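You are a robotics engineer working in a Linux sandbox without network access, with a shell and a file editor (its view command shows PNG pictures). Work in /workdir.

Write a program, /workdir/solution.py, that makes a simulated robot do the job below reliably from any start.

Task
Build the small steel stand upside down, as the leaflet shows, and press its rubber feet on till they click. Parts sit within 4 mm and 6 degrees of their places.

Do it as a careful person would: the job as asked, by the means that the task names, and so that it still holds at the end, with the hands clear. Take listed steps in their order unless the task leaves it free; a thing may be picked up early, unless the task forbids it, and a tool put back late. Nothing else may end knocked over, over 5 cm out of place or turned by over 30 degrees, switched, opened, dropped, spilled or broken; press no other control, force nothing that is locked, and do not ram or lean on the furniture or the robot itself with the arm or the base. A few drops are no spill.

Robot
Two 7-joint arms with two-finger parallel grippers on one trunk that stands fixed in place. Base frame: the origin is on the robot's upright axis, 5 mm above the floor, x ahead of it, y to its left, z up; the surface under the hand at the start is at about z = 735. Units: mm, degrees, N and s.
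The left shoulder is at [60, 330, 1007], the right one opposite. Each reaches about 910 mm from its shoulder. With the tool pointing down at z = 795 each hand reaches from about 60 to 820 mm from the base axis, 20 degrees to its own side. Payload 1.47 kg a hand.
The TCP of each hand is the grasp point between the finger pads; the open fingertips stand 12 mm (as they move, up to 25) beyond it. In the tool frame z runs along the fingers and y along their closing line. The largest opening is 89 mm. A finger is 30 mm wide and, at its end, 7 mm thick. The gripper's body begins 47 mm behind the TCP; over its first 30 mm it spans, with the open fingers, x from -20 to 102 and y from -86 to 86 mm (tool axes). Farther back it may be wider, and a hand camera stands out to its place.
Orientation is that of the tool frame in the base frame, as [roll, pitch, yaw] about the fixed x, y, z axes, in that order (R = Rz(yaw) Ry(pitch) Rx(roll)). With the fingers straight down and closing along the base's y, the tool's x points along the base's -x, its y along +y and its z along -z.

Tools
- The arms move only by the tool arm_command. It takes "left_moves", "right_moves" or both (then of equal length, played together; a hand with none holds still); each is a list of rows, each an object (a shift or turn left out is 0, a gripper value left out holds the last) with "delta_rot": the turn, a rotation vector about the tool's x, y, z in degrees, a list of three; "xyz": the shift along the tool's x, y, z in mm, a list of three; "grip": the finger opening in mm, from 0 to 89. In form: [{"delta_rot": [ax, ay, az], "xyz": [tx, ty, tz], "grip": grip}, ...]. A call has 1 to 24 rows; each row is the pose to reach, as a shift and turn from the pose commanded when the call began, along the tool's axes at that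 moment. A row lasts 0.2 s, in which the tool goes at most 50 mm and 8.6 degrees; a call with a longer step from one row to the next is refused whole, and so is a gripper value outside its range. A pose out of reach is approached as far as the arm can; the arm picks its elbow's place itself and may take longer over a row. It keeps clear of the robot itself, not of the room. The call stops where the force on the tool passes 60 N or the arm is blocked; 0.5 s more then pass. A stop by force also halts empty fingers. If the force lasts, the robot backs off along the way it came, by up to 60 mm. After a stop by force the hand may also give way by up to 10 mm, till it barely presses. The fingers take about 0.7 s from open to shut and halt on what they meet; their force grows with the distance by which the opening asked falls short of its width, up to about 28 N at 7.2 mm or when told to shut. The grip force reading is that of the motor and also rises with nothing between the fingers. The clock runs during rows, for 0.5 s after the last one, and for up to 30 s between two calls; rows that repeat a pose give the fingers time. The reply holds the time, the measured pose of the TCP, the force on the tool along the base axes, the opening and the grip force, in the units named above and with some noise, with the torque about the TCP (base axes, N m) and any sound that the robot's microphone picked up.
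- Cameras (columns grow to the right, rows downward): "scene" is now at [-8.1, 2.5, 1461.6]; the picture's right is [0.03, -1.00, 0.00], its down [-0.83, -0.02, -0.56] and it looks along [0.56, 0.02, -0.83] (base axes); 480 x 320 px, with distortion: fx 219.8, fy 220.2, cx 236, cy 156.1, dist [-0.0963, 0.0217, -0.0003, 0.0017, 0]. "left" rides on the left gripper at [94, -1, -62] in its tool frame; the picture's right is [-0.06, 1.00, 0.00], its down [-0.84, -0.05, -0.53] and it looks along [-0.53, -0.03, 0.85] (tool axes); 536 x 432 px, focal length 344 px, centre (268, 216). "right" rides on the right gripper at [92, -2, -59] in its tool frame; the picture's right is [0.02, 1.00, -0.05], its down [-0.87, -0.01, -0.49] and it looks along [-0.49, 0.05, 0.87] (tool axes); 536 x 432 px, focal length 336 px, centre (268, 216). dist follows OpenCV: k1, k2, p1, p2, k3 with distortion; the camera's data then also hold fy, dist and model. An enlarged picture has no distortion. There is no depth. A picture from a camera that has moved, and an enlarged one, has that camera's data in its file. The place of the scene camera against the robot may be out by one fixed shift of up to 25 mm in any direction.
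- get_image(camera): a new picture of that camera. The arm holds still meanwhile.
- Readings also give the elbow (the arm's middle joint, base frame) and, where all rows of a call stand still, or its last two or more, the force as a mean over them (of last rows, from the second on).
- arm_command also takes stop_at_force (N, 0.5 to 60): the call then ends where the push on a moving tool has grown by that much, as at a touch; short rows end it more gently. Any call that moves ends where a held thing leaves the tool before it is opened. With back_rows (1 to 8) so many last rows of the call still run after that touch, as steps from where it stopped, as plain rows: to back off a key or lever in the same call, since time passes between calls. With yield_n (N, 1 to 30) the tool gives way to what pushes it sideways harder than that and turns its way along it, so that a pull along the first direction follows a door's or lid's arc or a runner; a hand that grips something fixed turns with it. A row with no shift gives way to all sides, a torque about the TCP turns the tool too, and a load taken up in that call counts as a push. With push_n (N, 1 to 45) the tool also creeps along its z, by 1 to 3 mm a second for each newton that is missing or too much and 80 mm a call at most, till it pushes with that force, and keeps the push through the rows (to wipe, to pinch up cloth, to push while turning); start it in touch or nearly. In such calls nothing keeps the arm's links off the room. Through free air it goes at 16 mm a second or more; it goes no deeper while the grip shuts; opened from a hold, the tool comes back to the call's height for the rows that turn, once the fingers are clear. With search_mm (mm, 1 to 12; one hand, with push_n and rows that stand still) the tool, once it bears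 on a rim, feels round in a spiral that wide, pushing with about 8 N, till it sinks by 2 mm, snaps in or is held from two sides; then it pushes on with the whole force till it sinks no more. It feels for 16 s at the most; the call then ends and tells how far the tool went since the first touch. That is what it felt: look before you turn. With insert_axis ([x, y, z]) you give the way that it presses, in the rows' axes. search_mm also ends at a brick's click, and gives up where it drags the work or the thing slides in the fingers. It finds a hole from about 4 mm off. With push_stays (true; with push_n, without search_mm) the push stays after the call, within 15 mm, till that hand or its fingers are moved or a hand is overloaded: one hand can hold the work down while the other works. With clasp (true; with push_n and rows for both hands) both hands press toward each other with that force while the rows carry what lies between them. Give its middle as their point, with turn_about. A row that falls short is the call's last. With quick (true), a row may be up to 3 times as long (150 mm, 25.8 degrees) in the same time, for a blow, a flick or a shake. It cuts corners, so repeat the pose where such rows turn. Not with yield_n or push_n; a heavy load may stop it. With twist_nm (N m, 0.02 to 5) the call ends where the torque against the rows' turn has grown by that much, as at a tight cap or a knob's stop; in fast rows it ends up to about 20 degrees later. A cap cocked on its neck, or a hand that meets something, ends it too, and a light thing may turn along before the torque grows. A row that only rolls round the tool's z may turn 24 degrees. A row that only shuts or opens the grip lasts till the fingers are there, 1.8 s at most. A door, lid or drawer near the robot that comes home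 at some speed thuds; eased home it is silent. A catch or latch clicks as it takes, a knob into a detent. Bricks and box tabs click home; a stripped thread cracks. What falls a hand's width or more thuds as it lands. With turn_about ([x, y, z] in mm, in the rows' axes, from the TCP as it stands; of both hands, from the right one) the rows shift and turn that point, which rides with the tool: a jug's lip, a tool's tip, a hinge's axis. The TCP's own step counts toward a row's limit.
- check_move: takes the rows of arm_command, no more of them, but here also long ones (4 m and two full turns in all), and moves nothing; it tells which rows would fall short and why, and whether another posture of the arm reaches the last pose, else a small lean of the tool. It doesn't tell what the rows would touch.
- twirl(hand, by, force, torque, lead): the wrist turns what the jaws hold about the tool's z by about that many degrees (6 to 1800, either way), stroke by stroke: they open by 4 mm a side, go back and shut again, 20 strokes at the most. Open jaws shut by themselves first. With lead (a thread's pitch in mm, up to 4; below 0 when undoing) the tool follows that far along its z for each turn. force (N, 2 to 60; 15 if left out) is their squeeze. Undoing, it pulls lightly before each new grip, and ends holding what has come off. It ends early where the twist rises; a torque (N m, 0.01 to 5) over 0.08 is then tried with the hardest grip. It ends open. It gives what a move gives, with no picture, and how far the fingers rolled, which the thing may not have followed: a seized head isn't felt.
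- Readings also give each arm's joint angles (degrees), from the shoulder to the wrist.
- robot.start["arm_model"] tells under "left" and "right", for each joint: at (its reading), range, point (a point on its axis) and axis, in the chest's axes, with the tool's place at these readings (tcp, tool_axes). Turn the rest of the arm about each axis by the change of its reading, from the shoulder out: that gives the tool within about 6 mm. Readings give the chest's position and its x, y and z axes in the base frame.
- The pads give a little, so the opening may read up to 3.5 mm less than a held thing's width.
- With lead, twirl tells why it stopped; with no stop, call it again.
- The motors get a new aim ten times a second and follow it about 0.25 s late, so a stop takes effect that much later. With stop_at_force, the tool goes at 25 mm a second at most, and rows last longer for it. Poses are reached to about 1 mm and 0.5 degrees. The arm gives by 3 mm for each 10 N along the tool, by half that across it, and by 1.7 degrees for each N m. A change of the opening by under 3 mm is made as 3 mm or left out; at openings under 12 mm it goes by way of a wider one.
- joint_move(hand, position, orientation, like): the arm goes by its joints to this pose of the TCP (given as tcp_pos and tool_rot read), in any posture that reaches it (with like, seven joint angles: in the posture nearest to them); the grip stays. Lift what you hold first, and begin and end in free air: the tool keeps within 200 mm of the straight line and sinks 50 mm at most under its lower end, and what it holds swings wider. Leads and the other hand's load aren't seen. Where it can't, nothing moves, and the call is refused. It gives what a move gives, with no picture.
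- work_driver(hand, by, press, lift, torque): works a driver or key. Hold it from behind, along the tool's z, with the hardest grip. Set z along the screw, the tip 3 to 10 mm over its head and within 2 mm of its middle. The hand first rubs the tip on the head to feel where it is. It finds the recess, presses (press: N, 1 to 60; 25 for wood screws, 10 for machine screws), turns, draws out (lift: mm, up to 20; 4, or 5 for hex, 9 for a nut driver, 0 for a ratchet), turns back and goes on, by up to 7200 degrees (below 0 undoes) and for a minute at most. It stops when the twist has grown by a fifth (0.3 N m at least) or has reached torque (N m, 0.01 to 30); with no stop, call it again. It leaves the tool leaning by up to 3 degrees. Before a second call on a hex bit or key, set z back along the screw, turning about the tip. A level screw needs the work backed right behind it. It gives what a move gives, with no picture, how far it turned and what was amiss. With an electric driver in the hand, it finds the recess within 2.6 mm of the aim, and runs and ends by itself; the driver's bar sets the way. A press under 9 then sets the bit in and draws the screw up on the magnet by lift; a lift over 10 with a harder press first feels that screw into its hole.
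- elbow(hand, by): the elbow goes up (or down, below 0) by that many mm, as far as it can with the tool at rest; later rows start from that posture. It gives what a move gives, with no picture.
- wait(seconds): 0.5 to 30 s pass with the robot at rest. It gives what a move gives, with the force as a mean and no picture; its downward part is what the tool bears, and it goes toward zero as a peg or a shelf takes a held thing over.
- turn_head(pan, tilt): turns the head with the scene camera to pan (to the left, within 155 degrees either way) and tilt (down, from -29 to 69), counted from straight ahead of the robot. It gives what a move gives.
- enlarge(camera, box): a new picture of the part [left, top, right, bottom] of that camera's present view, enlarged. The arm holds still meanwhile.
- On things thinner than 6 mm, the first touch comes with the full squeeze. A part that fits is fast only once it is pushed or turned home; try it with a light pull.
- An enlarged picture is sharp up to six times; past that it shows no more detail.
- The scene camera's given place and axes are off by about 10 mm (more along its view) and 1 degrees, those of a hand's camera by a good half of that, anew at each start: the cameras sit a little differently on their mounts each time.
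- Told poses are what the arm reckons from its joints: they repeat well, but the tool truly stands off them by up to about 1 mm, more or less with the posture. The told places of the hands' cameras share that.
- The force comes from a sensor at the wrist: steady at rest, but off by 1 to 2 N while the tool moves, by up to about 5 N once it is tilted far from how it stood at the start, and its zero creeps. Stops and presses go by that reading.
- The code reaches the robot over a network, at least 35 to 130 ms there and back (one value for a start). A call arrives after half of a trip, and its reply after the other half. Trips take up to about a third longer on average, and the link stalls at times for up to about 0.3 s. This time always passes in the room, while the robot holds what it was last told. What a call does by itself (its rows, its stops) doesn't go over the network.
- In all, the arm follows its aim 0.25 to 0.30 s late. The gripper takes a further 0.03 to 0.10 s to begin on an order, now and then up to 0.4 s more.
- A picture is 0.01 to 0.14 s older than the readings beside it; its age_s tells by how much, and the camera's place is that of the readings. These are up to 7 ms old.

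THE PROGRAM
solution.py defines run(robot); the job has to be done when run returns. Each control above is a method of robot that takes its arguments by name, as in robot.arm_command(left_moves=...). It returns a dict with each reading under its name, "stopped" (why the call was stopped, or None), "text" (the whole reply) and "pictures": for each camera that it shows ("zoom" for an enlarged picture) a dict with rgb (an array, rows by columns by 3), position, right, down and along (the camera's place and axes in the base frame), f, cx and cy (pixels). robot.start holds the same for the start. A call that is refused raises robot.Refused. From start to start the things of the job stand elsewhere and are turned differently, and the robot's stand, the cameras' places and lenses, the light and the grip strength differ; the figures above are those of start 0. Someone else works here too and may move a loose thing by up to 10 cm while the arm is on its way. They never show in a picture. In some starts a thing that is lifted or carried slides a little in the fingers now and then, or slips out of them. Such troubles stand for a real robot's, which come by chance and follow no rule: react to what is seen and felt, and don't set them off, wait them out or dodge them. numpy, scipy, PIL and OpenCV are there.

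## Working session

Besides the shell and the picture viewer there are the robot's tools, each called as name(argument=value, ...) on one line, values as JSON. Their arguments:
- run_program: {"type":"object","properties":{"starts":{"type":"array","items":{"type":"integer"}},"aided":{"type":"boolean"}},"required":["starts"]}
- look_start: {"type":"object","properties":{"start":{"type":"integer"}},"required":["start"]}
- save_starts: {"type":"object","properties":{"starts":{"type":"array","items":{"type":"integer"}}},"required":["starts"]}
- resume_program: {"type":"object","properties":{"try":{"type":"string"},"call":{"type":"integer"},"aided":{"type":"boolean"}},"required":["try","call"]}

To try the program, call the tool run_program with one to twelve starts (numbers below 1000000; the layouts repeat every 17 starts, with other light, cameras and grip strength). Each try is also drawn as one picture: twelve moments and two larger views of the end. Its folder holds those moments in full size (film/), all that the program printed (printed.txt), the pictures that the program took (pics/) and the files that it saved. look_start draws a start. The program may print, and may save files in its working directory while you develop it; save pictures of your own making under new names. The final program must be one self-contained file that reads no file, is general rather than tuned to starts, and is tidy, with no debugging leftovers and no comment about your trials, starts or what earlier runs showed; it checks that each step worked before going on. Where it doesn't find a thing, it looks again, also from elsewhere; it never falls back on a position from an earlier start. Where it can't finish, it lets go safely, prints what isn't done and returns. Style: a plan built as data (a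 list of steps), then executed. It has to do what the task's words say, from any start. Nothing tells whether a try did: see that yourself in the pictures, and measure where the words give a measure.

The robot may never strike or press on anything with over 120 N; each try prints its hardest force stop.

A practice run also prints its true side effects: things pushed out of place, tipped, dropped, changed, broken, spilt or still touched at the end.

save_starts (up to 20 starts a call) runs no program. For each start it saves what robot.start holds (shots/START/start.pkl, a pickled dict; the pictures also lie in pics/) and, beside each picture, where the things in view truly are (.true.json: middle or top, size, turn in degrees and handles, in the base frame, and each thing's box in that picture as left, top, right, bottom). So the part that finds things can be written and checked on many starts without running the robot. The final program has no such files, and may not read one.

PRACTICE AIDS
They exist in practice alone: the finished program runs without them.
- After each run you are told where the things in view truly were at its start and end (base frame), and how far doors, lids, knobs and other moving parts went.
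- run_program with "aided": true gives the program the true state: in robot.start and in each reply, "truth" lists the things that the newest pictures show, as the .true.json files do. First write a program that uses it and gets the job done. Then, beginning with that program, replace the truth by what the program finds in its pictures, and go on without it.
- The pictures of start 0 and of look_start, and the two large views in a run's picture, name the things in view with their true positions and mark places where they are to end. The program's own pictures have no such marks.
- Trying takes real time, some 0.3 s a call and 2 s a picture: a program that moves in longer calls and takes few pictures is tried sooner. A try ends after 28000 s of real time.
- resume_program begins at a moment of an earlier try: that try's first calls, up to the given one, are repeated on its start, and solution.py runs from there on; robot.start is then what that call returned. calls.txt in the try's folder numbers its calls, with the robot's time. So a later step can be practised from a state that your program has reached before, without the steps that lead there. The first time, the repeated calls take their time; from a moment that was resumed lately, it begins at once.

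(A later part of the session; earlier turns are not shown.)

```bash
cd /workdir && cat src/f_job.py
```

```text
# ---------------------------------------------------------------------------- the job

IN_FINGERS = [4, 1.5, 4, 0.2, 4, 0.2]
SLID = [1.5, 1.5, 4, 0.01, 0.01, 0.01]
STANDING = [2, 2, 1, 0.7, 0.7, 3]
SEATED = [2, 2, 2, 1, 1, 3]
FAINT_FIT, CLEAR_FIT, SURE_FIT = 0.28, 0.4, 0.52


class Job:
    """The steps of the job. One hand works at a time while the other waits at its own side."""

    def __init__(self, robot):
        self.hands = [Hand(robot, side) for side in ("right", "left")]
        self.hand = self.hands[1]
        self.bench = None

    def park(self):
        self.hand.travel(shift(*(self.hand.shoulder + (350, 130 * self.hand.sign, 90))) @ tool_down(0))

    def use(self, hand):
        if hand is not self.hand:
            self.park()
            self.hand = hand
        return hand

    def change_cost(self, hand):
        return 0.4 * (hand is not self.hand)

    def room(self, part, more=()):
        return Room(self.bench, [*self.bench.bodies(part), *more], self.hands)

    # Looking

    def find_frame(self):
        """Finds the frame, and uses it to measure the kit's scale and how each camera sits on its hand."""
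        hand, level = self.use(self.hands[0]), TABLE - BOARD[0][2]
        for x, y in (500, -50), (450, -220), (450, 120), (650, -50), (330, -50):
            choices = [(yaw, lean, (30 - lean) / 15) for yaw in range(0, 360, 20) for lean in (30, 15, 0)]
            hand.travel(hand.viewpoint(np.array([x, y, level]), 470, choices)[1])
            found = spot_frame(hand.look(), level)
            if found:
                break
        else:
            raise Trouble("the frame is nowhere to be seen")
        (frame, scale), shape, results = found, Shape(KIT["frame"], 4.0), []
        for hand in self.hands:
            middle, views = frame[:3, 3] + 15 * UP, []
            ahead = heading(middle - self.use(hand).shoulder)
            for around, lean, distance in (125, 0, 350), (60, 30, 450), (0, 15, 310), (-65, -10, 370), (-130, 15, 400):
                choices = [(ahead - hand.sign * around * share, lean + more, abs(more) / 15 + 3 * (1 - share))
                           for share in (1, 0.85, 0.7, 0.5, 0.3) for more in range(-30, 31, 5)]
                hand.travel(hand.viewpoint(middle, distance, choices)[1])
                views.append(hand.look(apply(frame, corners(shape.hull) * scale * 1.12)))
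            frame, scale, hand.correction, _ = calibrate(shape, frame, scale, views, np.eye(4))
            pivot = hand.sight_fingers()
            frame, scale, hand.correction, support = calibrate(shape, frame, scale, views, hand.correction, pivot)
            if support < 0.5:
                raise Trouble("the pictures of the frame do not agree")
            results.append([*frame[:3, 3], heading(frame[:, 0]), scale])
        *place, yaw, scale = np.mean(results, 0)
        self.bench = Bench(shift(*place) @ turn(z=yaw), scale)
        for hand in self.hands:
            hand.ceiling = self.bench.ceiling

    def look_at(self, point, distance=400, yaws=range(0, 360, 20), leans=(30, 15, 0)):
        """Points whichever camera is handier at a point, from above unless told otherwise."""
        choices = [(yaw, lean, abs(lean - leans[0]) / 15) for yaw in yaws for lean in leans]
        options = {hand: hand.viewpoint(point, distance, choices) for hand in self.hands}
        hand = min(options, key=lambda hand: options[hand][0] + self.change_cost(hand))
        if np.isfinite(options[hand][0]):
            with contextlib.suppress(FellShort):
                self.use(hand).travel(options[hand][1])
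        return self.hand

    def find_parts(self, kinds):
        """Looks for the missing parts of these kinds: where a part was last lost, then ever more widely."""
        bench = self.bench
        sweeps = [[apply(bench.frame, (x * self.hand.sign, y, 0))
                   for k, x in enumerate(columns) for y in (rows[::-1] if k % 2 else rows)]
                  for columns, rows in ((range(-400, 401, 160), (-80, 100)), (range(-480, 481, 160), (-150, 10, 150)))]
        if bench.vacated:
            lost = np.array([*bench.vacated[-1][:2], bench.level])
            sweeps.insert(0, [lost + apply(turn(z=yaw), (70, 0, 0)) for yaw in (60, 180, 300)])
        for sweep in sweeps:
            if set(kinds) & set(bench.missing()):
                views = [self.look_at(point).look() for point in sweep]
                bench.review(views)
                for propped in False, True:
                    for kind in bench.missing():
                        bench.find(kind, views, propped)

    def sight(self, part, views, leeway):
        """Corrects a part's pose by the views; tells whether they show it there."""
        pose, support = best_fit(part.shape, part.pose, views, leeway, 5, self.bench.screens(part))
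        coloured = part.kind != "sleeve" and colour_share(Part(part.kind, part.shape, pose), views) > 0.55
        seen = support > (FAINT_FIT if coloured else SURE_FIT)
        if seen:
            part.pose = pose
        return seen

    def inspect(self, part):
        """A close look at a loose part and at what lies round it: is it still there, and which way up?"""
        bench = self.bench
        hand = self.look_at(part.middle, 300)
        missing = bench.missing()
        bench.review([hand.look()])
        if bench.missing() != missing or part not in bench.parts:
            self.find_parts(set(bench.missing()) - set(missing))
            raise Trouble("a part was not where it had been")
        views = [hand.look(part.outline(10)), *self.side_views(part)]
        if not self.sight(part, views, LOOSE):
            bench.forget(part)
            raise Trouble(f"the {part.kind} was not where it seemed to be")
        as_known, flipped = (evidence(part.shape, pose, views, bench.screens(part))
                             for pose in (part.pose, part.pose @ part.shape.flip))
        if part.kind != "sleeve" and flipped > as_known + 0.03 * part.upright * abs(as_known):
            part.pose = part.pose @ part.shape.flip
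            self.sight(part, views, LOOSE)
        part.pose = levelled(part.pose, part.middle, min(5, np.degrees(3.2 / part.shape.radius)))

    def side_views(self, part):
        """Two slanting views from opposite sides; of a part that lies, they show its ends."""
        axis = part.pose[:3, 2] if abs(part.pose[2, 2]) < 0.9 else np.cross(UP, part.middle - self.hand.shoulder)
        return [self.look_at(part.middle, 340, heading(axis) + end + np.arange(-45, 46, 15), (-5, 10))
                .look(part.outline(10)) for end in (0, 180)]

    def check_seat(self, part, number):
        """Sees that a part sits in its seat: from where the hand is, else from above, else from the sides."""
        seat, views = self.bench.seat(part.kind, number), [self.hand.look(part.outline(10))]
        for more in (list, lambda: [self.look_at(part.middle, 300).look(part.outline(10))],
                     lambda: self.side_views(part)):
            views += more()
            seen = self.sight(part, views, SEATED)
            if seen and sits(part, seat):
                part.seat = number
                return
        part.seat = None
        if not seen:
            self.bench.forget(part)
        raise Trouble(f"the {part.kind} does not sit in its seat")

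    def check_load(self, target=None):
        """Measures how the held part sits in the fingers; gives the pictures.

        With a target, it looks before and after going there, to see the part against two backgrounds.
        A small part is taken not to have turned in the fingers unless that fits clearly better.
        """
        hand, part = self.hand, self.hand.load
        views = [hand.look(part.outline(16))]
        if target is not None:
            hand.go(target, 10)
            views.append(hand.look(part.outline(16)))
        fit = functools.partial(
            best_fit, HeldShape(part.shape, hand.within), part.pose, [view.carried_to(hand.pose) for view in views],
            reach=5, bodies=self.bench.screens(part), axes=hand.pose @ shift(z=PAD), thrift=0.02)
        pose, support = fit(IN_FINGERS)
        if part.shape.radius < 50:
            slid, slid_support = fit(SLID)
            pose = slid if slid_support > support - 0.15 else pose
        if support < CLEAR_FIT:
            raise NotSeen(f"the {part.kind} is not seen in the fingers")
        hand.hold(part, inv(hand.pose) @ pose)
        return views

    # Handling

    def pick(self, part, carry):
        hand, stance = self.use(carry.hand), carry.pick
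        part.tried.append(carry)
        part.pose = part.pose @ stance.likeness
        near = part.pose @ stance.tool @ shift(z=-APPROACH)
        hand.travel(near)
        hand.grip(stance.opening)
        hand.go(near)
        if not self.sight(part, [hand.look(part.outline(10))], [3, 3, 0.5, 0.01, 0.01, 3]):
            self.bench.forget(part)
            raise Trouble(f"the {part.kind} was no longer there")
        if hand.feel(part.pose @ stance.tool, 5, 6):
            raise Trouble(f"the fingers met something on their way to the {part.kind}")
        hand.grip(0)
        if abs(hand.opening - carry.grasp.width) > 4 or hand.opening < 0.4 * carry.grasp.width:
            raise Trouble(f"the fingers did not close on the {part.kind}")
        x, _, z = (inv(hand.pose) @ part.pose @ stance.tool)[:3, 3]
        hand.hold(part, shift(x, 0, z) @ inv(carry.grasp.pose))
        lift, part.seat = 35 if part.seat is None else 75, None
        if hand.feel(shift(z=lift) @ hand.pose, 5, 15):
            raise Trouble(f"the {part.kind} did not come up freely")

    def let_go(self, opening):
        hand = self.hand
        hand.load = None
        hand.grip(opening)
        hand.go(hand.pose @ shift(z=-APPROACH), 12)

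    def set_down(self, spot, stance):
        hand, part, spot = self.hand, self.hand.load, spot @ stance.likeness
        hand.travel(spot @ inv(hand.within))
        with contextlib.suppress(NotSeen):
            self.check_load(shift(z=40) @ spot @ inv(hand.within))
        hand.feel(shift(z=-5) @ spot @ inv(hand.within), 3, 4)
        self.let_go(stance.opening)
        part.pose = levelled(part.pose, part.middle, 25)

    def put_back(self):
        """Sets the held part down on a free spot of the board: flat if the grip allows, else as it hangs."""
        hand, part = self.hand, self.hand.load
        room, grasp = self.room(part), Grasp(0, inv(hand.within), hand.opening, (0,))
        spots = room.free_spots(part, stances_of(part.kind))
        if not spots:
            raise Trouble(f"there is no place to set the {part.kind} down")
        options = [(spot, room.stances(part, shift(z=5) @ spot, grasp, (0,), (14, 8))[hand]) for spot in spots]
        spot, stance = min(options, key=lambda option: option[1].cost - 3 * option[0][2, 2])
        if np.isfinite(stance.cost):
            self.set_down(spot, stance)
            return
        tool = min((placed(tool_down(heading(spot[:, 1]) + yaw), apply(spot, part.shape.middle))
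                    for spot in spots for yaw in (90, -90)), key=hand.strain)
        hand.travel(tool)
        hand.feel(tool, 5, 4)
        self.let_go(hand.opening + 12)

    def move_aside(self, part, carry, spot):
        self.pick(part, carry)
        self.set_down(spot, carry.place)
        part.tried.pop()

    def pairs(self, kind):
        """Shares the free seats among the loose parts so that the arm that is near a part can reach its seat."""
        bench = self.bench
        parts, free = bench.loose(kind), [n for n in range(len(SEATS[kind])) if n not in bench.seated(kind)]
        costs = np.zeros((len(parts), len(free)))
        for (i, part), (j, number) in itertools.product(enumerate(parts), enumerate(free)):
            shoulder = min((hand.shoulder for hand in self.hands), key=lambda point: norm(point - part.middle))
            seat = bench.seat(kind, number)[:3, 3]
            costs[i, j] = norm(seat - shoulder) ** 2 + 0.2 * norm(seat - part.middle) ** 2
        return [(parts[i], free[j]) for i, j in zip(*linear_sum_assignment(costs))]

    def make_room(self):
        """Moves aside the parts that the growing stand would put out of the hands' reach."""
        bench, stand = self.bench, []
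        for kind, seats in SEATS.items():
            for part, number in self.pairs(kind) if stand else ():
                seat = bench.seat(kind, number)
                now, later = (self.room(part, more).carry(part, part.pose, seat).cost for more in ((), stand))
                if later > max(now + 1.5, 3.5):
                    self.inspect(part)
                    cost, carry, spot = self.room(part).detour(part, seat, self.room(part, stand))
                    if cost < later:
                        self.move_aside(part, carry, spot)
            stand += [(bench.shapes[kind].boxes, bench.seat(kind, number)) for number in range(len(seats))]

    def free(self, part):
        """Moves aside a part that is hemmed in, after what hems it in: its neighbours, or the stand's upper parts."""
        bench, own = self.bench, Solids([part.hull])
        while True:
            close = [other for other in bench.loose() if other is not part and own.gaps(Solids([other.hull]))[0] < 13]
            fitted = [kind for kind in SEATS if bench.seated(kind) and kind != "leg"]
            if fitted and bench.beyond_stand(part.middle) < 45:
                close += bench.seated(fitted[-1]).values()
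            for each in [part, *close]:
                _, carry, spot = self.room(each).way_out(each)
                if carry.hand:
                    self.move_aside(each, carry, spot)
                    break
            else:
                raise Trouble(f"there is no way to grasp the {part.kind}")
            if each is part:
                return

    def fit(self, kind, count):
        """Brings the number of fitted parts of this kind up to count; parts that were taken off go back first."""
        wanted = {each: len(SEATS[each]) for each in itertools.takewhile(kind.__ne__, SEATS)} | {kind: count}
        detours = 0
        while lacking := [each for each in wanted if len(self.bench.seated(each)) < wanted[each]]:
            detours = 0 if self.advance(lacking[0], 3 + 2 * detours) else detours + 1
            if detours > 4:
                raise Trouble(f"the {lacking[0]} could not be laid ready")

    def advance(self, kind, bearable):
        """Fits the easiest loose part of a kind or, if that is too awkward, lays it ready; tells whether it is fitted."""
        bench = self.bench
        self.find_parts([kind])
        options = [(self.room(part).carry(part, part.pose, bench.seat(kind, number)), part, number)
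                   for part, number in self.pairs(kind)]
        if not options:
            raise Trouble(f"no loose {kind} is to be found")
        _, part, number = min(options, key=lambda option: option[0].cost + self.change_cost(option[0].hand)
                              if bench.beyond_stand(option[1].middle) > 30 else 0)
        self.inspect(part)
        seat, room = bench.seat(kind, number), self.room(part)
        carry = room.carry(part, part.pose, seat)
        if carry.cost > bearable:
            cost, *way = room.detour(part, seat, room)
            if cost < carry.cost + 1:
                self.move_aside(part, *way)
                return False
        if not carry.hand:
            self.free(part)
            return False
        seat = seat @ carry.place.likeness
        views = self.leg_views(self.use(carry.hand), part, seat, seat @ carry.grasp.pose)
        self.pick(part, carry)
        self.insert(part, number, carry.place, views)
        return True

    def leg_views(self, hand, part, seat, tool):
        """Pictures from two sides of each leg that the part goes on, with the hand turned as it will be then."""
        views = []
        for hole, side in itertools.product(apply(seat, part.holes), () if part.kind == "leg" else SIGNS):
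            top = np.array([*hole[:2], self.bench.level + LEG_TOP * self.bench.scale])
            with contextlib.suppress(FellShort):
                hand.travel(hand.peek(top, side, tool))
            views.append(hand.look(top + corners(np.array([block(20, 20, -20, 5)]))))
        return views

    def find_mouths(self, seat, holes, views):
        """The poses of the sockets' mouths or legs' tops that go with the held part's holes."""
        bench, load = self.bench, self.hand.load
        if load.kind == "leg":
            mouth = placed(bench.frame, np.array([*seat[:2, 3], bench.level + SOCKET_TOP * bench.scale]))
            bodies = [part.body for part in bench.parts if part is not load]
            frame, support = best_fit(bench.shapes["frame"], bench.frame, views, [2, 2, 1, 0.1, 0.1, 0.3], 3.5,
                                      bodies, mouth)
            if support < CLEAR_FIT:
                raise Trouble("the socket is not to be seen")
            return [frame @ inv(bench.frame) @ mouth]
        mouths = []
        for hole in apply(seat, holes):
            leg = min(bench.seated("leg").values(), key=lambda leg: norm(leg.middle - hole))
            top = shift(z=leg.shape.size[2])
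            pose, support = best_fit(bench.leg_end, leg.pose, views, STANDING, 3.5, bench.screens(leg, load),
                                     leg.pose @ top)
            if support < CLEAR_FIT:
                raise Trouble("the end of a leg is not to be seen")
            leg.pose = pose
            mouths.append(pose @ top)
        return mouths

    def insert(self, part, number, stance, views):
        """Puts the held part in its seat, lets go and sees that it sits."""
        hand, seat = self.hand, self.bench.seat(part.kind, number) @ stance.likeness
        hand.sounds.clear()
        try:
            self.lower(part, seat, views)
        except Trouble:
            hand.command([{}] * 3)
            slipped_in = hand.opening < 1 and norm((part.pose - seat)[:2, 3]) < 8
            if not slipped_in:
                raise
        self.let_go(stance.opening)
        part.pose = seat
        self.check_seat(part, number)
        part.clicked = hand.heard_click()

    def lower(self, part, seat, views):
        """Takes the held part to its seat and puts it in; where it sticks, it looks again and tries a little aside."""
        hand, holes = self.hand, part.holes
        for tries, offset in enumerate([(0, 0), (0, 0), (1.3, 0), (-1.3, 0), (0, 1.2), (0, -1.2), (2.6, 0), (-2.6, 0)]):
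            if tries:
                views = self.leg_views(hand, part, seat, seat @ inv(hand.within))
            hand.travel(seat @ inv(hand.within))
            views = views or [hand.look()]
            entering = entries(seat, holes, self.find_mouths(seat, holes, views))[0] @ inv(hand.within)
            with contextlib.suppress(FellShort):
                hand.go(shift(z=30) @ entering, 15)
            mouths = self.find_mouths(seat, holes, views + self.check_load(shift(z=14) @ entering))
            poses = [entry @ shift(*offset) for entry in entries(seat, holes, mouths)]
            end = shift(z=seat[2, 3] - poses[-1][2, 3]) @ poses[-1]
            if self.room(part).touches(end @ inv(hand.within), round(hand.opening)):
                raise Trouble(f"the {part.kind} has slid too far in the fingers")
            if self.thread(poses) and self.slide_home(end):
                return
            if hand.feel(shift(z=poses[-1][2, 3] + 14 - part.pose[2, 3]) @ hand.pose, 5, 25):
                break
        raise Trouble(f"the {part.kind} would not go on")

    def thread(self, poses):
        """Lowers the held part's holes past the mouths, one after the other; tells whether it went."""
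        hand, part = self.hand, self.hand.load
        rubbing = {"foot": 6, "sleeve": 4}.get(part.kind, 2)
        for pose in poses:
            tool = pose @ inv(hand.within)
            hand.line_up(shift(z=3.5) @ tool, apply(hand.within, part.holes))
            free = hand.force[2]
            if hand.feel(shift(z=-5) @ tool, 2, rubbing + 3) or hand.force[2] - free > rubbing:
                return False
        self.check_load()
        return apply(part.pose, part.holes)[:, 2].max() < poses[-1][2, 3] - 2

    def slide_home(self, end):
        """Lowers the threaded part until it bears; tells whether it got far enough to be let go."""
        hand, part = self.hand, self.hand.load
        if not hand.feel(shift(z=5) @ end @ inv(hand.within), 5, 12):
            hand.feel(shift(z=-1.5) @ end @ inv(hand.within), 2, 6)
        return part.pose[2, 3] - end[2, 3] < {"foot": 6, "sleeve": 25}.get(part.kind, 4)

    def press(self, number):
        """Presses a foot home with the shut fingertips, a little harder each time, until it clicks."""
        self.fit("foot", len(SEATS["foot"]))
        foot = self.bench.seated("foot")[number]
        if foot.clicked:
            return
        top, room = apply(foot.pose, (0, 0, foot.shape.size[2])), self.room(foot)
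        options = []
        for hand, yaw, lean in itertools.product(self.hands, range(0, 360, 30), (0, -8, 8, -16, 16)):
            tool = shift(*top) @ tool_down(yaw, lean) @ shift(x=15 * np.sign(lean), z=-fingertip(0))
            cost = hand.strain(tool) + room.crowding(tool, 0) + abs(lean) / 6 + self.change_cost(hand) / 2
            options.append((cost + 0.7 * sum(tried.hand is hand for tried in foot.tried[1:]), hand, tool))
        _, hand, tool = min(options, key=first)
        foot.tried.append(foot.tried[0]._replace(hand=hand))
        self.use(hand).travel(tool)
        hand.grip(0)
        hand.go(shift(z=10) @ tool, 15)
        hand.sounds.clear()
        free = hand.force[2]
        for _ in range(14 if hand.feel(shift(z=-10) @ tool, 3, 6) else 0):
            lacking = 51 - (hand.force[2] - free)
            if hand.heard_click() or lacking < 2:
                break
            if hand.follow(hand.path(shift(z=hand.pose[2, 3] - tool[2, 3] - min(3.0, lacking / 6)) @ tool, 2)):
                break
        hand.command([{"xyz": (hand.pose[2, :3] * up).tolist()} for up in range(8, 49, 8)])
        foot.clicked = hand.heard_click()
        if not foot.clicked:
            self.check_seat(foot, number)
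            raise Trouble("the foot did not click")

    def recover(self):
        """Frees the hand after a mishap: what it still holds is set down, what it has lost is looked for."""
        hand, part = self.hand, self.hand.load
        hand.command([{}] * 3)
        if part and hand.opening < 1:
            hand.load = None
            self.bench.forget(part)
        if hand.load:
            hand.feel(shift(z=min(hand.lifted(hand.pose)[2, 3] - hand.pose[2, 3], 70)) @ hand.pose, 5, 20)
            self.put_back()
        elif hand.squeezing:
            hand.grip(hand.opening + 12)
        hand.rise()

    def withdraw(self):
        self.recover()
        self.park()


def entries(seat, holes, mouths):
    """For each hole, the part's pose as that hole reaches its mouth; a rail goes on one end first."""
    if len(holes) == 1:
        yaw = (heading(mouths[0][:, 0]) - heading(seat[:, 0]) + 45) % 90 - 45
        return [placed(turn(z=yaw) @ seat, mouths[0][:3, 3])]
    near, far = (mouth[:3, 3] for mouth in mouths)
    level = turn(z=heading(near - far))
    dip = turn(y=np.degrees(8.5 / norm(near - far)))
    return [shift(*near) @ level @ dip @ shift(*-holes[0]), shift(*far) @ level @ shift(*-holes[1])]


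def sits(part, seat):
    """Whether a part is within 4 mm and 6 degrees of a seat; a foot stands a little higher until it is pressed."""
    off = norm(part.middle - apply(seat, part.shape.middle) - 1.5 * UP * (part.kind == "foot"))
    return off < 4 and min(norm(turn_of(inv(seat @ each) @ part.pose)) for each in part.likenesses) < 6


TRIES = 12
PLAN = [
    ("find the frame", Job.find_frame),
    ("find the parts", Job.find_parts, list(SEATS)),
    ("make room for the stand", Job.make_room),
    *[(f"fit {kind} {n + 1}", Job.fit, kind, n + 1) for kind, seats in SEATS.items() for n in range(len(seats))],
    *[(f"press foot {n + 1} till it clicks", Job.press, n) for n in range(len(SEATS["foot"]))],
    ("take the hands away", Job.withdraw),
]


def attempt(job, refusal, name, step, *arguments):
    """Carries out one step of the plan, trying again after a mishap; tells whether it is done."""
    for tries in range(TRIES):
        try:
            if tries:
                job.recover()
            step(job, *arguments)
            return True
        except (Trouble, refusal) as trouble:
            print(f"{name}: {trouble}")
    return False


def run(robot):
    job = Job(robot)
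    for done, step in enumerate(PLAN):
        if not attempt(job, robot.Refused, *step):
            attempt(job, robot.Refused, "let go", Job.withdraw)
            print("Not done:", "; ".join(name for name, *_ in PLAN[done:]))
            return
    print("The stand is built and its feet are pressed on.")
```

```bash
cd /workdir && cat src/d_hand.py src/c_bench.py
```

```text
# ---------------------------------------------------------------------------- the hands

PAD, TIP = 13.0, 25.0
TABLE = 735.0


class Trouble(Exception):
    """A step did not go as it should."""


class FellShort(Trouble):
    """The arm did not get all the way."""


class NotSeen(Trouble):
    """The pictures don't show the part in the fingers."""


def fingertip(opening):
    """How far the fingertips stand beyond the TCP: they swing on links 55 mm long."""
    return np.sqrt(55.0 ** 2 - (opening / 2 - 9) ** 2) - 30


def hand_boxes(opening):
    """The hand in the tool's axes; the first two boxes are the fingertips."""
    half, tip = opening / 2, fingertip(opening)
    fingers = [box(-15, 15, s * half, s * (half + thick), tip - back, tip - front)
               for thick, front, back in ((7, 0, 13), (12, 13, 42), (30, 42, 62), (45, 62, 100)) for s in SIGNS]
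    body = [block(20, 50, -77, -47), block(38, 52, -150, -77), box(-58, -38, -18, 18, -118, -78),
            block(46, 50, -300, -150)]
    camera = [box(68, 115, -17, 17, -95, -52), box(38, 105, -8, 8, -122, -85)]
    return np.array(fingers + body + camera)


def fingertips(opening):
    """The two pads and the ends of the fingers, as the camera sees them."""
    half, tip = opening / 2, fingertip(opening)
    return Shape([box(-wide, wide, s * (half + inner), s * (half + outer), tip - 25, tip - short) for s in SIGNS
                  for wide, inner, outer, short in ((14.7, 0, 2, 0.5), (15.5, 2, 7, 0))], 1.5, above=tip - 14)


class HeldShape(Shape):
    """A shape between the pads. Its edges that touch them can't be told from theirs, and are left out."""

    def __init__(self, shape, within):
        super().__init__(shape.boxes, np.clip(shape.radius / 25, 1.2, 2.5))
        x, _, z = apply(within, self.points).T
        free = (abs(x) > 16) | (z > TIP + 0.5) | (abs(self.points[:, 1]) < self.boxes[0, 1, 1] - 0.1)
        self.points, self.ways = self.points[free], self.ways[free]

    @staticmethod
    def support(hits, tries):
        """Often only one direction of edge is in view, so all of them count."""
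        weights = 1 / np.sqrt(tries + 1)
        return hits @ weights / (tries @ weights + 0.5)


def swing(pose):
    """The turn that takes straight down to the tool's z, and the yaw that is left after it."""
    tilt = unit(np.cross(-UP, pose[:3, 2])) * angle(-UP, pose[:3, 2])
    return tilt, heading((turn(*-tilt) @ pose)[:, 0])


class Hand:
    """One arm with its gripper and camera. Every move starts from the measured pose."""

    def __init__(self, robot, side):
        self.robot, self.side = robot, side
        self.sign = 1 if side == "left" else -1
        self.sounds = []
        self.ceiling = lambda points: TABLE + TALLEST + 20
        self.load, self.within = None, None
        joints = np.array(robot.start["arm_model"][side]["point"])
        self.shoulder = robot.start["chest position"] + joints[1]
        self.upper_arm, self.forearm = norm(joints[3] - joints[1]), norm(joints[4] - joints[3])
        self.read(robot.start)
        self.correction = np.eye(4)
        self.lens = View(robot.start["pictures"][side], self.correction)
        self.told_mount = inv(self.pose) @ self.lens.told

    @property
    def mount(self):
        return self.told_mount @ self.correction

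    def read(self, reply):
        self.pose = shift(*reply[f"{self.side}_tcp_pos"])
        self.pose[:3, :3] = Rotation.from_euler("xyz", reply[f"{self.side}_tool_rot"], degrees=True).as_matrix()
        self.opening = reply[f"{self.side}_opening"]
        self.squeezing = reply[f"{self.side}_grasp_force"] > 8 or self.opening < 5
        self.force = np.array(reply[f"{self.side}_wrist_force"])
        self.elbow = np.array(reply[f"{self.side}_elbow"])
        self.joints = np.array(reply[f"{self.side}_joint angles"])
        self.sounds += [line for line in reply["text"].splitlines() if line.startswith("heard")]
        if self.load:
            self.load.pose = self.pose @ self.within

    def heard_click(self):
        return any("snap" in sound or "click" in sound for sound in self.sounds)

    def hold(self, part, within):
        self.load, self.within = part, within
        part.pose = self.pose @ within

    def command(self, rows, **options):
        reply = self.robot.arm_command(**{f"{self.side}_moves": rows}, **options)
        self.read(reply)
        return reply["stopped"]

    def posture(self, pose):
        """With the elbow up: the wrist's place and the angles of its joints (twist, bend, roll)."""
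        z = pose[:3, 2]
        offset = unit((pose[:3, 3] - self.shoulder) * (1, 1, 0))
        for _ in range(3):
            wrist = pose[:3, 3] - 247 * z - 76 * offset
            out = wrist - self.shoulder
            cosine = (out @ out + self.forearm ** 2 - self.upper_arm ** 2) / (2 * norm(out) * self.forearm)
            slope = np.arcsin(out[2] / norm(out)) - np.arccos(np.clip(cosine, -1, 1)) - np.radians(12.7)
            forearm = unit(out * (1, 1, 0)) * np.cos(slope) + UP * np.sin(slope)
            offset = unit(forearm - (forearm @ z) * z)
        twist = angle(np.cross(forearm, z), np.cross(UP, out))
        return wrist, twist, angle(forearm, z), heading(offset @ pose[:3, :2])

    def strain(self, pose):
        """How awkward a pose is: about 0 if easy, infinite if out of range or too near the waiting hand."""
        wrist, twist, bend, roll = self.posture(pose)
        reach = norm(wrist - self.shoulder)
        across = (-self.sign * apply(pose, [(0, 0, 0), (50, 0, -75), (0, 0, -290)])[:, 1]).max()
        shares = np.clip([(reach - 540) / 95, (370 - reach) / 190, (40 - bend) / 24, (bend - 115) / 35,
                          (twist - 50) / 65, (abs(roll) - 70) / 85, (self.sign * wrist[1] - 460) / 120,
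                          (across - 50) / 170], 0, None)
        return shares @ shares if shares.max() < 1 else np.inf

    def yaw_change(self, target):
        """The turn to the target, the way round that the last joint allows."""
        yaws = []
        for pose, roll in (self.pose, self.sign * self.joints[6]), (target, self.posture(target)[3]):
            near = heading(pose[:3, 3] - self.shoulder) + roll
            yaws.append(near + (swing(pose)[1] - near + 180) % 360 - 180)
        return yaws[1] - yaws[0]

    def path(self, target, stride):
        (tilt, yaw), start = swing(self.pose), self.pose[:3, 3]
        way, tilting, yawing = target[:3, 3] - start, swing(target)[0] - tilt, self.yaw_change(target)
        count = int(max(norm(way) / stride, (norm(tilting) + abs(yawing)) / 7.5)) + 1
        return [shift(*(start + u * way)) @ turn(*(tilt + u * tilting)) @ tool_down(yaw + u * yawing)
                for u in np.arange(1, count + 1) / count]

    def follow(self, path, **options):
        steps = [inv(self.pose) @ pose for pose in path]
        return self.command([{"xyz": step[:3, 3].tolist(), "delta_rot": turn_of(step).tolist()} for step in steps],
                            **options)

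    def untwist(self):
        """Turns the shoulder back against the upper arm before they wind up; small steps keep the tool in place."""
        for _ in range(int(abs(self.joints[2]) // 22) if abs(self.joints[2]) > 50 else 0):
            like = self.joints + 22 * np.sign(self.joints[2]) * np.array([1, 0, -1, 0, 0, 0, 0])
            orientation = Rotation.from_matrix(self.pose[:3, :3]).as_euler("xyz", degrees=True)
            with contextlib.suppress(self.robot.Refused):
                self.read(self.robot.joint_move(hand=self.side, position=self.pose[:3, 3].tolist(),
                                                orientation=orientation.tolist(), like=like.tolist()))

    def go(self, target, stride=40.0, high=False):
        """A straight move through free air that has to arrive; the elbow is kept from swinging out."""
        arrivals = 0
        for _ in range(30):
            if high:
                self.untwist()
            if self.sign * (self.elbow - self.shoulder)[1] > 185:
                self.read(self.robot.elbow(hand=self.side, by=120))
            path = [self.lifted(pose) if high else pose for pose in self.path(target, stride)]
            folded = any(norm(self.posture(pose)[0] - self.shoulder) < 350 for pose in path)
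            rows = 23 if not high else 3 if folded else 10
            arrivals += len(path) <= rows
            stopped = self.follow((path + [target])[:rows + 1])
            if stopped:
                raise Trouble(f"the {self.side} arm {stopped}")
            if self.load and self.opening < 1:
                raise Trouble(f"the {self.load.kind} slipped out of the fingers")
            if arrivals and self.near(target, 4):
                return
            if arrivals > 2:
                break
        raise FellShort(f"the {self.side} arm fell short of its aim")

    def lifted(self, pose):
        """The pose raised until the hand and its load pass over everything on the board."""
        points = apply(pose, corners(hand_boxes(30)))
        if self.load:
            points = np.vstack([points, apply(pose @ self.within, corners(self.load.shape.hull))])
        return shift(z=max((self.ceiling(points) - points[..., 2]).max(), 0)) @ pose

    def above(self, pose):
        """The pose lifted, and tipped outward or inward if the arm needs that to get there."""
        pivot = apply(pose @ self.within, self.load.shape.middle) if self.load else pose[:3, 3]
        hinge = unit(np.cross(pivot - self.shoulder, UP))
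        poses = {tip: self.lifted(shift(*pivot) @ turn(*hinge * tip) @ shift(*-pivot) @ pose)
                 for tip in (0, 6, -6, 12, -12, 20, -20, 30, -30)}
        return poses[min(poses, key=lambda tip: self.strain(poses[tip]) + abs(tip) / 8)]

    def rise(self):
        if not self.near(self.lifted(self.pose), 5):
            self.go(self.above(self.pose))

    def travel(self, target):
        """Goes up, and then across to above the target."""
        self.rise()
        self.go(self.above(target), high=True)

    def near(self, target, distance):
        return norm(self.pose[:3, 3] - target[:3, 3]) < distance and norm(turn_of(inv(self.pose) @ target)) < 2

    def feel(self, target, stride, force):
        """A slow straight move that ends at a touch; tells whether there was one."""
        path = self.path(target, max(stride, norm(target[:3, 3] - self.pose[:3, 3]) / 21))
        return bool(self.follow((path + [target])[:24], stop_at_force=force))

    def line_up(self, target, points):
        """Comes down on the target until the given points, in the tool's axes, are right above their aims.

        The joints stick in tiny moves, so each new try starts from higher up.
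        """
        for rise in 0, 6, 10, 8:
            if rise:
                self.follow([shift(z=rise) @ target] * 2)
            self.follow(self.path(target, 3)[:23] + [target])
            if norm((apply(self.pose, points) - apply(target, points))[:, :2], axis=1).max() < 0.55:
                return

    def grip(self, opening):
        self.command([{"grip": float(opening)}])

    def look(self, points=None):
        """A picture: the whole view, or the part round the given points enlarged."""
        if points is None:
            picture = self.robot.get_image(camera=self.side)["pictures"][self.side]
        else:
            size = self.lens.size
            pixels = np.clip(self.lens.project(points, self.pose @ self.mount).reshape(-1, 2), 0, size)
            half = size / 2 * np.clip((np.ptp(pixels, axis=0) / size).max(), 1 / 6, 0.98)
            middle = np.clip((pixels.min(0) + pixels.max(0)) / 2, half, size - half)
            part = [int(round(edge)) for edge in (*(middle - half), *(middle + half))]
            picture = self.robot.enlarge(camera=self.side, box=part)["pictures"]["zoom"]
        fingers = hand_boxes(self.opening + 1.5)[:6] + [[-1, 0, 0], [1, 0, 1]]
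        return View(picture, self.correction, (fingers, self.pose), [self.load.body] if self.load else [])

    def sight_fingers(self):
        """Corrects the camera's place by where it sees the fingertips; gives their place in its axes, if it does."""
        offsets = []
        for opening in 62, 52, 42:
            self.grip(opening)
            tips = fingertips(self.opening)
            view = self.look(apply(self.pose, corners(tips.hull + [[-20], [20]])))
            pose, support = best_fit(tips, self.pose, [view], [2, 2, 3, 0.01, 0.01, 0.01], 3.5)
            if support > 0.45:
                offsets.append((self.pose - pose)[:3, 3] @ view.pose[:3, :3])
        if not offsets:
            return None
        self.correction = self.correction @ shift(*np.median(offsets, 0))
        return apply(inv(self.mount), (0, 0, TIP))

    def viewpoint(self, point, distance, choices):
        """The easiest of the (yaw, lean, cost) choices for pointing the camera at a point, as (cost, pose)."""
        options = []
        for yaw, lean, cost in choices:
            ahead = tool_down(yaw, lean) @ self.mount @ shift(z=distance)
            pose = self.lifted(shift(*(point - ahead[:3, 3])) @ tool_down(yaw, lean))
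            options.append((cost + self.strain(pose) + abs(self.yaw_change(pose)) / 400, pose))
        return min(options, key=first)

    def peek(self, point, side, tool):
        """A pose, turned about as the given one, from which the camera looks down past one side of the load."""
        lean = heading([-tool[2, 2], tool[2, 0]])
        tool = self.lifted(tool @ turn(y=np.clip(lean, -30, 60) - lean))
        camera = tool @ self.mount
        ray = min((camera[:3, :3] @ unit(np.array([0.36 * side, down, 1])) for down in (-0.3, 0.05)),
                  key=lambda ray: ray[2])
        return shift(*(point + ray * (camera[2, 3] - point[2]) / ray[2] - camera[:3, 3])) @ tool


# ---------------------------------------------------------------------------- the bench

TALLEST = 265.0
FLAT = [4, 4, 2, 0.7, 0.7, 5]
LOOSE = [4, 4, 3, 6, 6, 6]


class Part:
    """One part of the kit; its likenesses are the turns that leave it looking the same."""

    def __init__(self, kind, shape, pose):
        self.kind, self.shape, self.pose = kind, shape, pose
        self.seat, self.clicked, self.tried = None, False, []
        turns = [turn(z=yaw) for yaw in range(0, 360, 180 if "rail" in kind else 90)]
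        self.likenesses = turns + [shape.flip @ each for each in turns if kind == "sleeve"]

    @property
    def middle(self):
        return apply(self.pose, self.shape.middle)

    @property
    def body(self):
        return self.shape.boxes, self.pose

    @property
    def hull(self):
        return self.shape.hull, self.pose

    @property
    def holes(self):
        """The points of its underside that go over a leg or, of a leg, into a socket."""
        reach = (self.shape.size[0] - self.shape.size[1]) / 2
        return np.array([(x, 0, 0) for x in ((reach, -reach) if reach else (0,))])

    @property
    def upright(self):
        return angle(self.pose[:3, 2], UP) < 4

    def outline(self, margin):
        return apply(self.pose, corners(self.shape.hull + [[-margin], [margin]]))


def colour_share(part, views, covered=None):
    """How much of the part's outline has its colour in the views, leaving out the pixels that are covered."""
    covered = covered or [view.silhouette([view.fingers]) for view in views]
    masks = [view.silhouette([part.body]) & ~mask for view, mask in zip(views, covered)]
    likeness = np.concatenate([view.colours[COLOUR[part.kind]][mask] for view, mask in zip(views, masks)])
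    return likeness.sum() / (len(likeness) + 100)


class Bench:
    """What is known of the board, the frame on it and the parts."""

    CELL = 3.0

    def __init__(self, frame, scale):
        self.frame, self.scale, self.level = frame, scale, frame[2, 3]
        self.shapes = {kind: Shape(np.array(boxes) * scale, 2.5 if kind in ("sleeve", "foot") else 4.0)
                       for kind, boxes in KIT.items()}
        self.leg_end = Shape(self.shapes["leg"].boxes, 1.5, above=self.shapes["leg"].size[2] - 12)
        self.board = np.array([BOARD]) * scale
        self.fixtures = [(np.array(boxes) * scale, frame) for boxes in (KIT["frame"], HOLDERS, CHOCKS)]
        self.parts, self.vacated = [], []
        x, y = np.meshgrid(np.arange(-660, 661, self.CELL), np.arange(-390, 391, self.CELL), indexing="ij")
        self.grid = apply(frame, np.stack([x, y, 0 * x], -1))

    def seat(self, kind, number):
        *place, yaw = SEATS[kind][number]
        return self.frame @ shift(*np.array(place) * self.scale) @ turn(z=yaw)

    def loose(self, kind=None):
        return [part for part in self.parts if part.seat is None and kind in (None, part.kind)]

    def seated(self, kind):
        return {part.seat: part for part in self.parts if part.kind == kind and part.seat is not None}

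    def missing(self):
        return [kind for kind in COLOUR if sum(part.kind == kind for part in self.parts) < len(SEATS[kind])]

    def forget(self, part):
        self.parts.remove(part)
        self.vacated.append(part.middle)

    def bodies(self, *without):
        return self.fixtures + [part.body for part in self.parts if part not in without]

    def screens(self, *without):
        return self.bodies(*without) + [(self.board - (0, 0, 1.5), self.frame)]

    def beyond_board(self, points):
        """How far points lie outside the board's ends and outside its sides."""
        return abs(apply(inv(self.frame), points)[..., :2]) - self.board[0, 1, :2]

    def beyond_stand(self, point):
        """How far a point lies outside the rectangle of the legs."""
        return (abs(apply(inv(self.frame), point)[:2]) - SPAN * self.scale).max()

    def past_board(self, points):
        """How far points reach out over the board's far side or its ends, where other things stand."""
        x, y, _ = apply(inv(self.frame), points).T
        return np.maximum(abs(x) - self.board[0, 1, 0] - 30, y - self.board[0, 1, 1]).T

    def ceiling(self, points):
        """The heights above which nothing is in the way."""
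        return self.level + np.interp(self.past_board(points), (-25, 10), (LEG_TOP * self.scale + 45, TALLEST))

    def unlikely(self, points):
        """A handicap for finds that lie far from the board."""
        return np.clip(self.beyond_board(points).max(-1) - 70, 0, None) / 500

    def ground(self, points):
        """The height of the board or the table under the points."""
        return self.level + self.board[0, 0, 2] * (self.beyond_board(points).max(-1) > -2)

    def relief(self):
        """Like ground, but with the fixtures and the loose parts on it."""
        heights = self.ground(self.grid)

        def cells(points):
            index = (points - self.grid[0, 0]) @ self.frame[:3, :2] / self.CELL
            return np.clip(index.round().astype(np.int32), 0, np.array(heights.shape, np.int32) - 1)

        for boxes, pose in self.fixtures + [part.body for part in self.loose()]:
            for points in apply(pose, corners(boxes)):
                under = cv2.fillConvexPoly(np.zeros(heights.shape, np.uint8), cv2.convexHull(cells(points)[:, [1, 0]]), 1)
                heights = np.maximum(heights, under * points[:, 2].max())
        return lambda points: heights[tuple(cells(points).T)].T

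    @staticmethod
    def rested(shape, orientation, places, ground):
        """Where the shape's middle comes to lie when it is lowered at each of the places."""
        edge = apply(orientation, shape.points[::3] - shape.middle)
        height = (ground(places[:, None] + edge) - edge[:, 2]).max(1)
        return np.column_stack([places[:, :2], height])

    def patches(self, kind, views, covered):
        """Spots where a part may lie, best first, as (merit, place, yaw, stance).

        Most parts are told by their colour; sleeves mirror the board, and are told by their outline.
        """
        shape, spots = self.shapes[kind], []
        for stance in stances_of(kind):
            size = abs(stance[:3, :3] @ shape.size)
            plane = self.grid + UP * max(size[2] / 2 - 4, size[2] - 8 - size[2] / 10)
            total, count = np.zeros(plane.shape[:2]), np.full(plane.shape[:2], 0.3)
            for view, mask in zip(views, covered):
                cue = view.colours[COLOUR[kind]]
                if kind == "sleeve":
                    cue = view.rectangles(size[:2] / view.pixel_size(view.on_plane(view.centre, plane[0, 0, 2])), mask)
                pixels = view.project(plane)
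                seen = view.covers(pixels) * sample((~mask).astype(np.float32), pixels)
                total += seen * sample(cue, pixels)
                count += seen
            cells = int((norm(size[:2]) / 2 + 15) / self.CELL)
            around = np.mgrid[-cells:cells + 1, -cells:cells + 1].transpose(1, 2, 0) * self.CELL
            yaws, merits = np.arange(0, 180, 3 if size[0] > 100 else 30), []
            for yaw in yaws:
                outside = (abs(around @ turn(z=yaw)[:2, :2]) - size[:2] / 2).max(-1)
                inside, beside = outside < 0, (outside > 4) & (outside < 12)
                merits.append(cv2.filter2D((total / count).astype(np.float32), -1,
                                           inside / inside.sum() - 0.8 * beside / beside.sum()))
            merit, best_yaw = np.max(merits, 0), yaws[np.argmax(merits, 0)]
            merit -= self.unlikely(self.grid).astype(np.float32)
            peaks = (merit > 0.25) & (merit >= cv2.dilate(merit, np.ones((11, 11), np.uint8)))
            spots += [(m, place, yaw + heading(self.frame[:, 0]), stance)
                      for m, place, yaw in zip(merit[peaks], self.grid[peaks], best_yaw[peaks])]
        return sorted(spots, key=lambda spot: -spot[0])

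    def match(self, kind, views, covered, place, yaw, stance):
        """The best fit of a part that rests near a spot, flat or tipped over the board's edge."""
        shape = self.shapes[kind]
        length, width, _ = abs(stance[:3, :3] @ shape.size)
        yaws = yaw + (np.arange(-3, 4, 1.5) if length > 100 else np.arange(0, 90 if length == width else 180, 9))
        beyond = self.beyond_board(place)
        tilts = [0]
        if abs(beyond.max()) < 0.6 * length:
            tilts += [5, 10, 20, 30] if length > 100 else [20, 38]
        outward = self.frame[:3, beyond.argmax()]
        hinge = np.cross(UP, outward) * np.sign(outward @ (place - self.frame[:3, 3]))
        turns = np.array([turn(*hinge * tilt) @ turn(z=each) @ stance for tilt in tilts for each in yaws])
        places = place + np.mgrid[-12:13:3, -12:13:3, 0:1].reshape(3, -1).T
        return self.settle(shape, views, covered, turns, places, self.ground, LOOSE if len(tilts) > 1 else FLAT)

    def match_propped(self, kind, views, covered, place, yaw, stance):
        """The best fit of a part that lies anyhow near a spot, propped on other things."""
        shape, ground = self.shapes[kind], self.relief()
        if abs(stance[:3, :3] @ shape.size)[0] > 100:
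            yaws, pitches, along = yaw + np.arange(-4, 5, 2), range(-24, 25, 4), 30
        else:
            yaws, pitches, along = yaw + np.arange(0, 180, 10), range(-40, 41, 20), 15
        places = place + apply(turn(z=yaw), np.mgrid[-along:along + 1:3, -15:16:3, 0:1].reshape(3, -1).T)
        fits = []
        for roll in np.arange(0, 360, 22.5) if "rail" in kind else range(-30, 46, 15):
            turns = np.array([turn(z=each) @ turn(y=pitch) @ turn(x=roll) @ stance for each in yaws for pitch in pitches])
            fits.append(self.settle(shape, views, covered, turns, places, ground, LOOSE))
        return max(fits, key=lambda fit: fit[1])

    def settle(self, shape, views, covered, turns, places, ground, leeway):
        """Tries the shape at rest in each turn at each place; gives the best pose, refined, and its support."""
        middles, place = np.array([self.rested(shape, each, places, ground) for each in turns]), places.mean(0)
        near = [k for k, view in enumerate(views)
                if view.covers(view.project(place), -shape.radius / view.pixel_size(place))]
        views, covered = [views[k] for k in near], [covered[k] for k in near]
        return refine(shape, scan(shape, turns, middles, views, covered, 3.0), views, leeway, 3.5, self.screens())

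    def find(self, kind, views, propped):
        """Takes note of the parts of this kind that the views show and that are not known yet."""
        covered = [view.silhouette([*self.bodies(), view.fingers], 2) for view in views]
        finds = []
        for merit, *spot in self.patches(kind, views, covered)[:6 if propped else 30]:
            pose, support = self.match(kind, views, covered, *spot)
            if propped:
                other, other_support = self.match_propped(kind, views, covered, *spot)
                if other_support - 0.08 > support:
                    pose, support = other, other_support - 0.08
            part = Part(kind, self.shapes[kind], pose)
            support -= 0.1 * sum(norm(place - part.middle) < 10 for place in self.vacated[-3:])
            clear = support > (0.33 if propped else 0.45) and support + merit > 0.85
            if clear and colour_share(part, views, covered) > 0.55:
                finds.append((support + merit / 2, part))
        for _, part in sorted(finds, key=lambda find: -find[0]):
            others = Solids(self.fixtures[:1] + [other.hull for other in self.parts])
            if kind in self.missing() and Solids([part.hull]).gaps(others)[0] > -6:
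                self.parts.append(part)

    def review(self, views):
        """Forgets the loose parts that the views show to be gone."""
        for part in self.loose():
            edge, screens = apply(part.pose, part.shape.sketch[0]), self.screens(part)
            showing = [view for view in views if view.sees(edge, screens).mean() > 0.7]
            if showing and refine(part.shape, part.pose, showing, FLAT, 3.5, screens)[1] < 0.25:
                self.forget(part)
```

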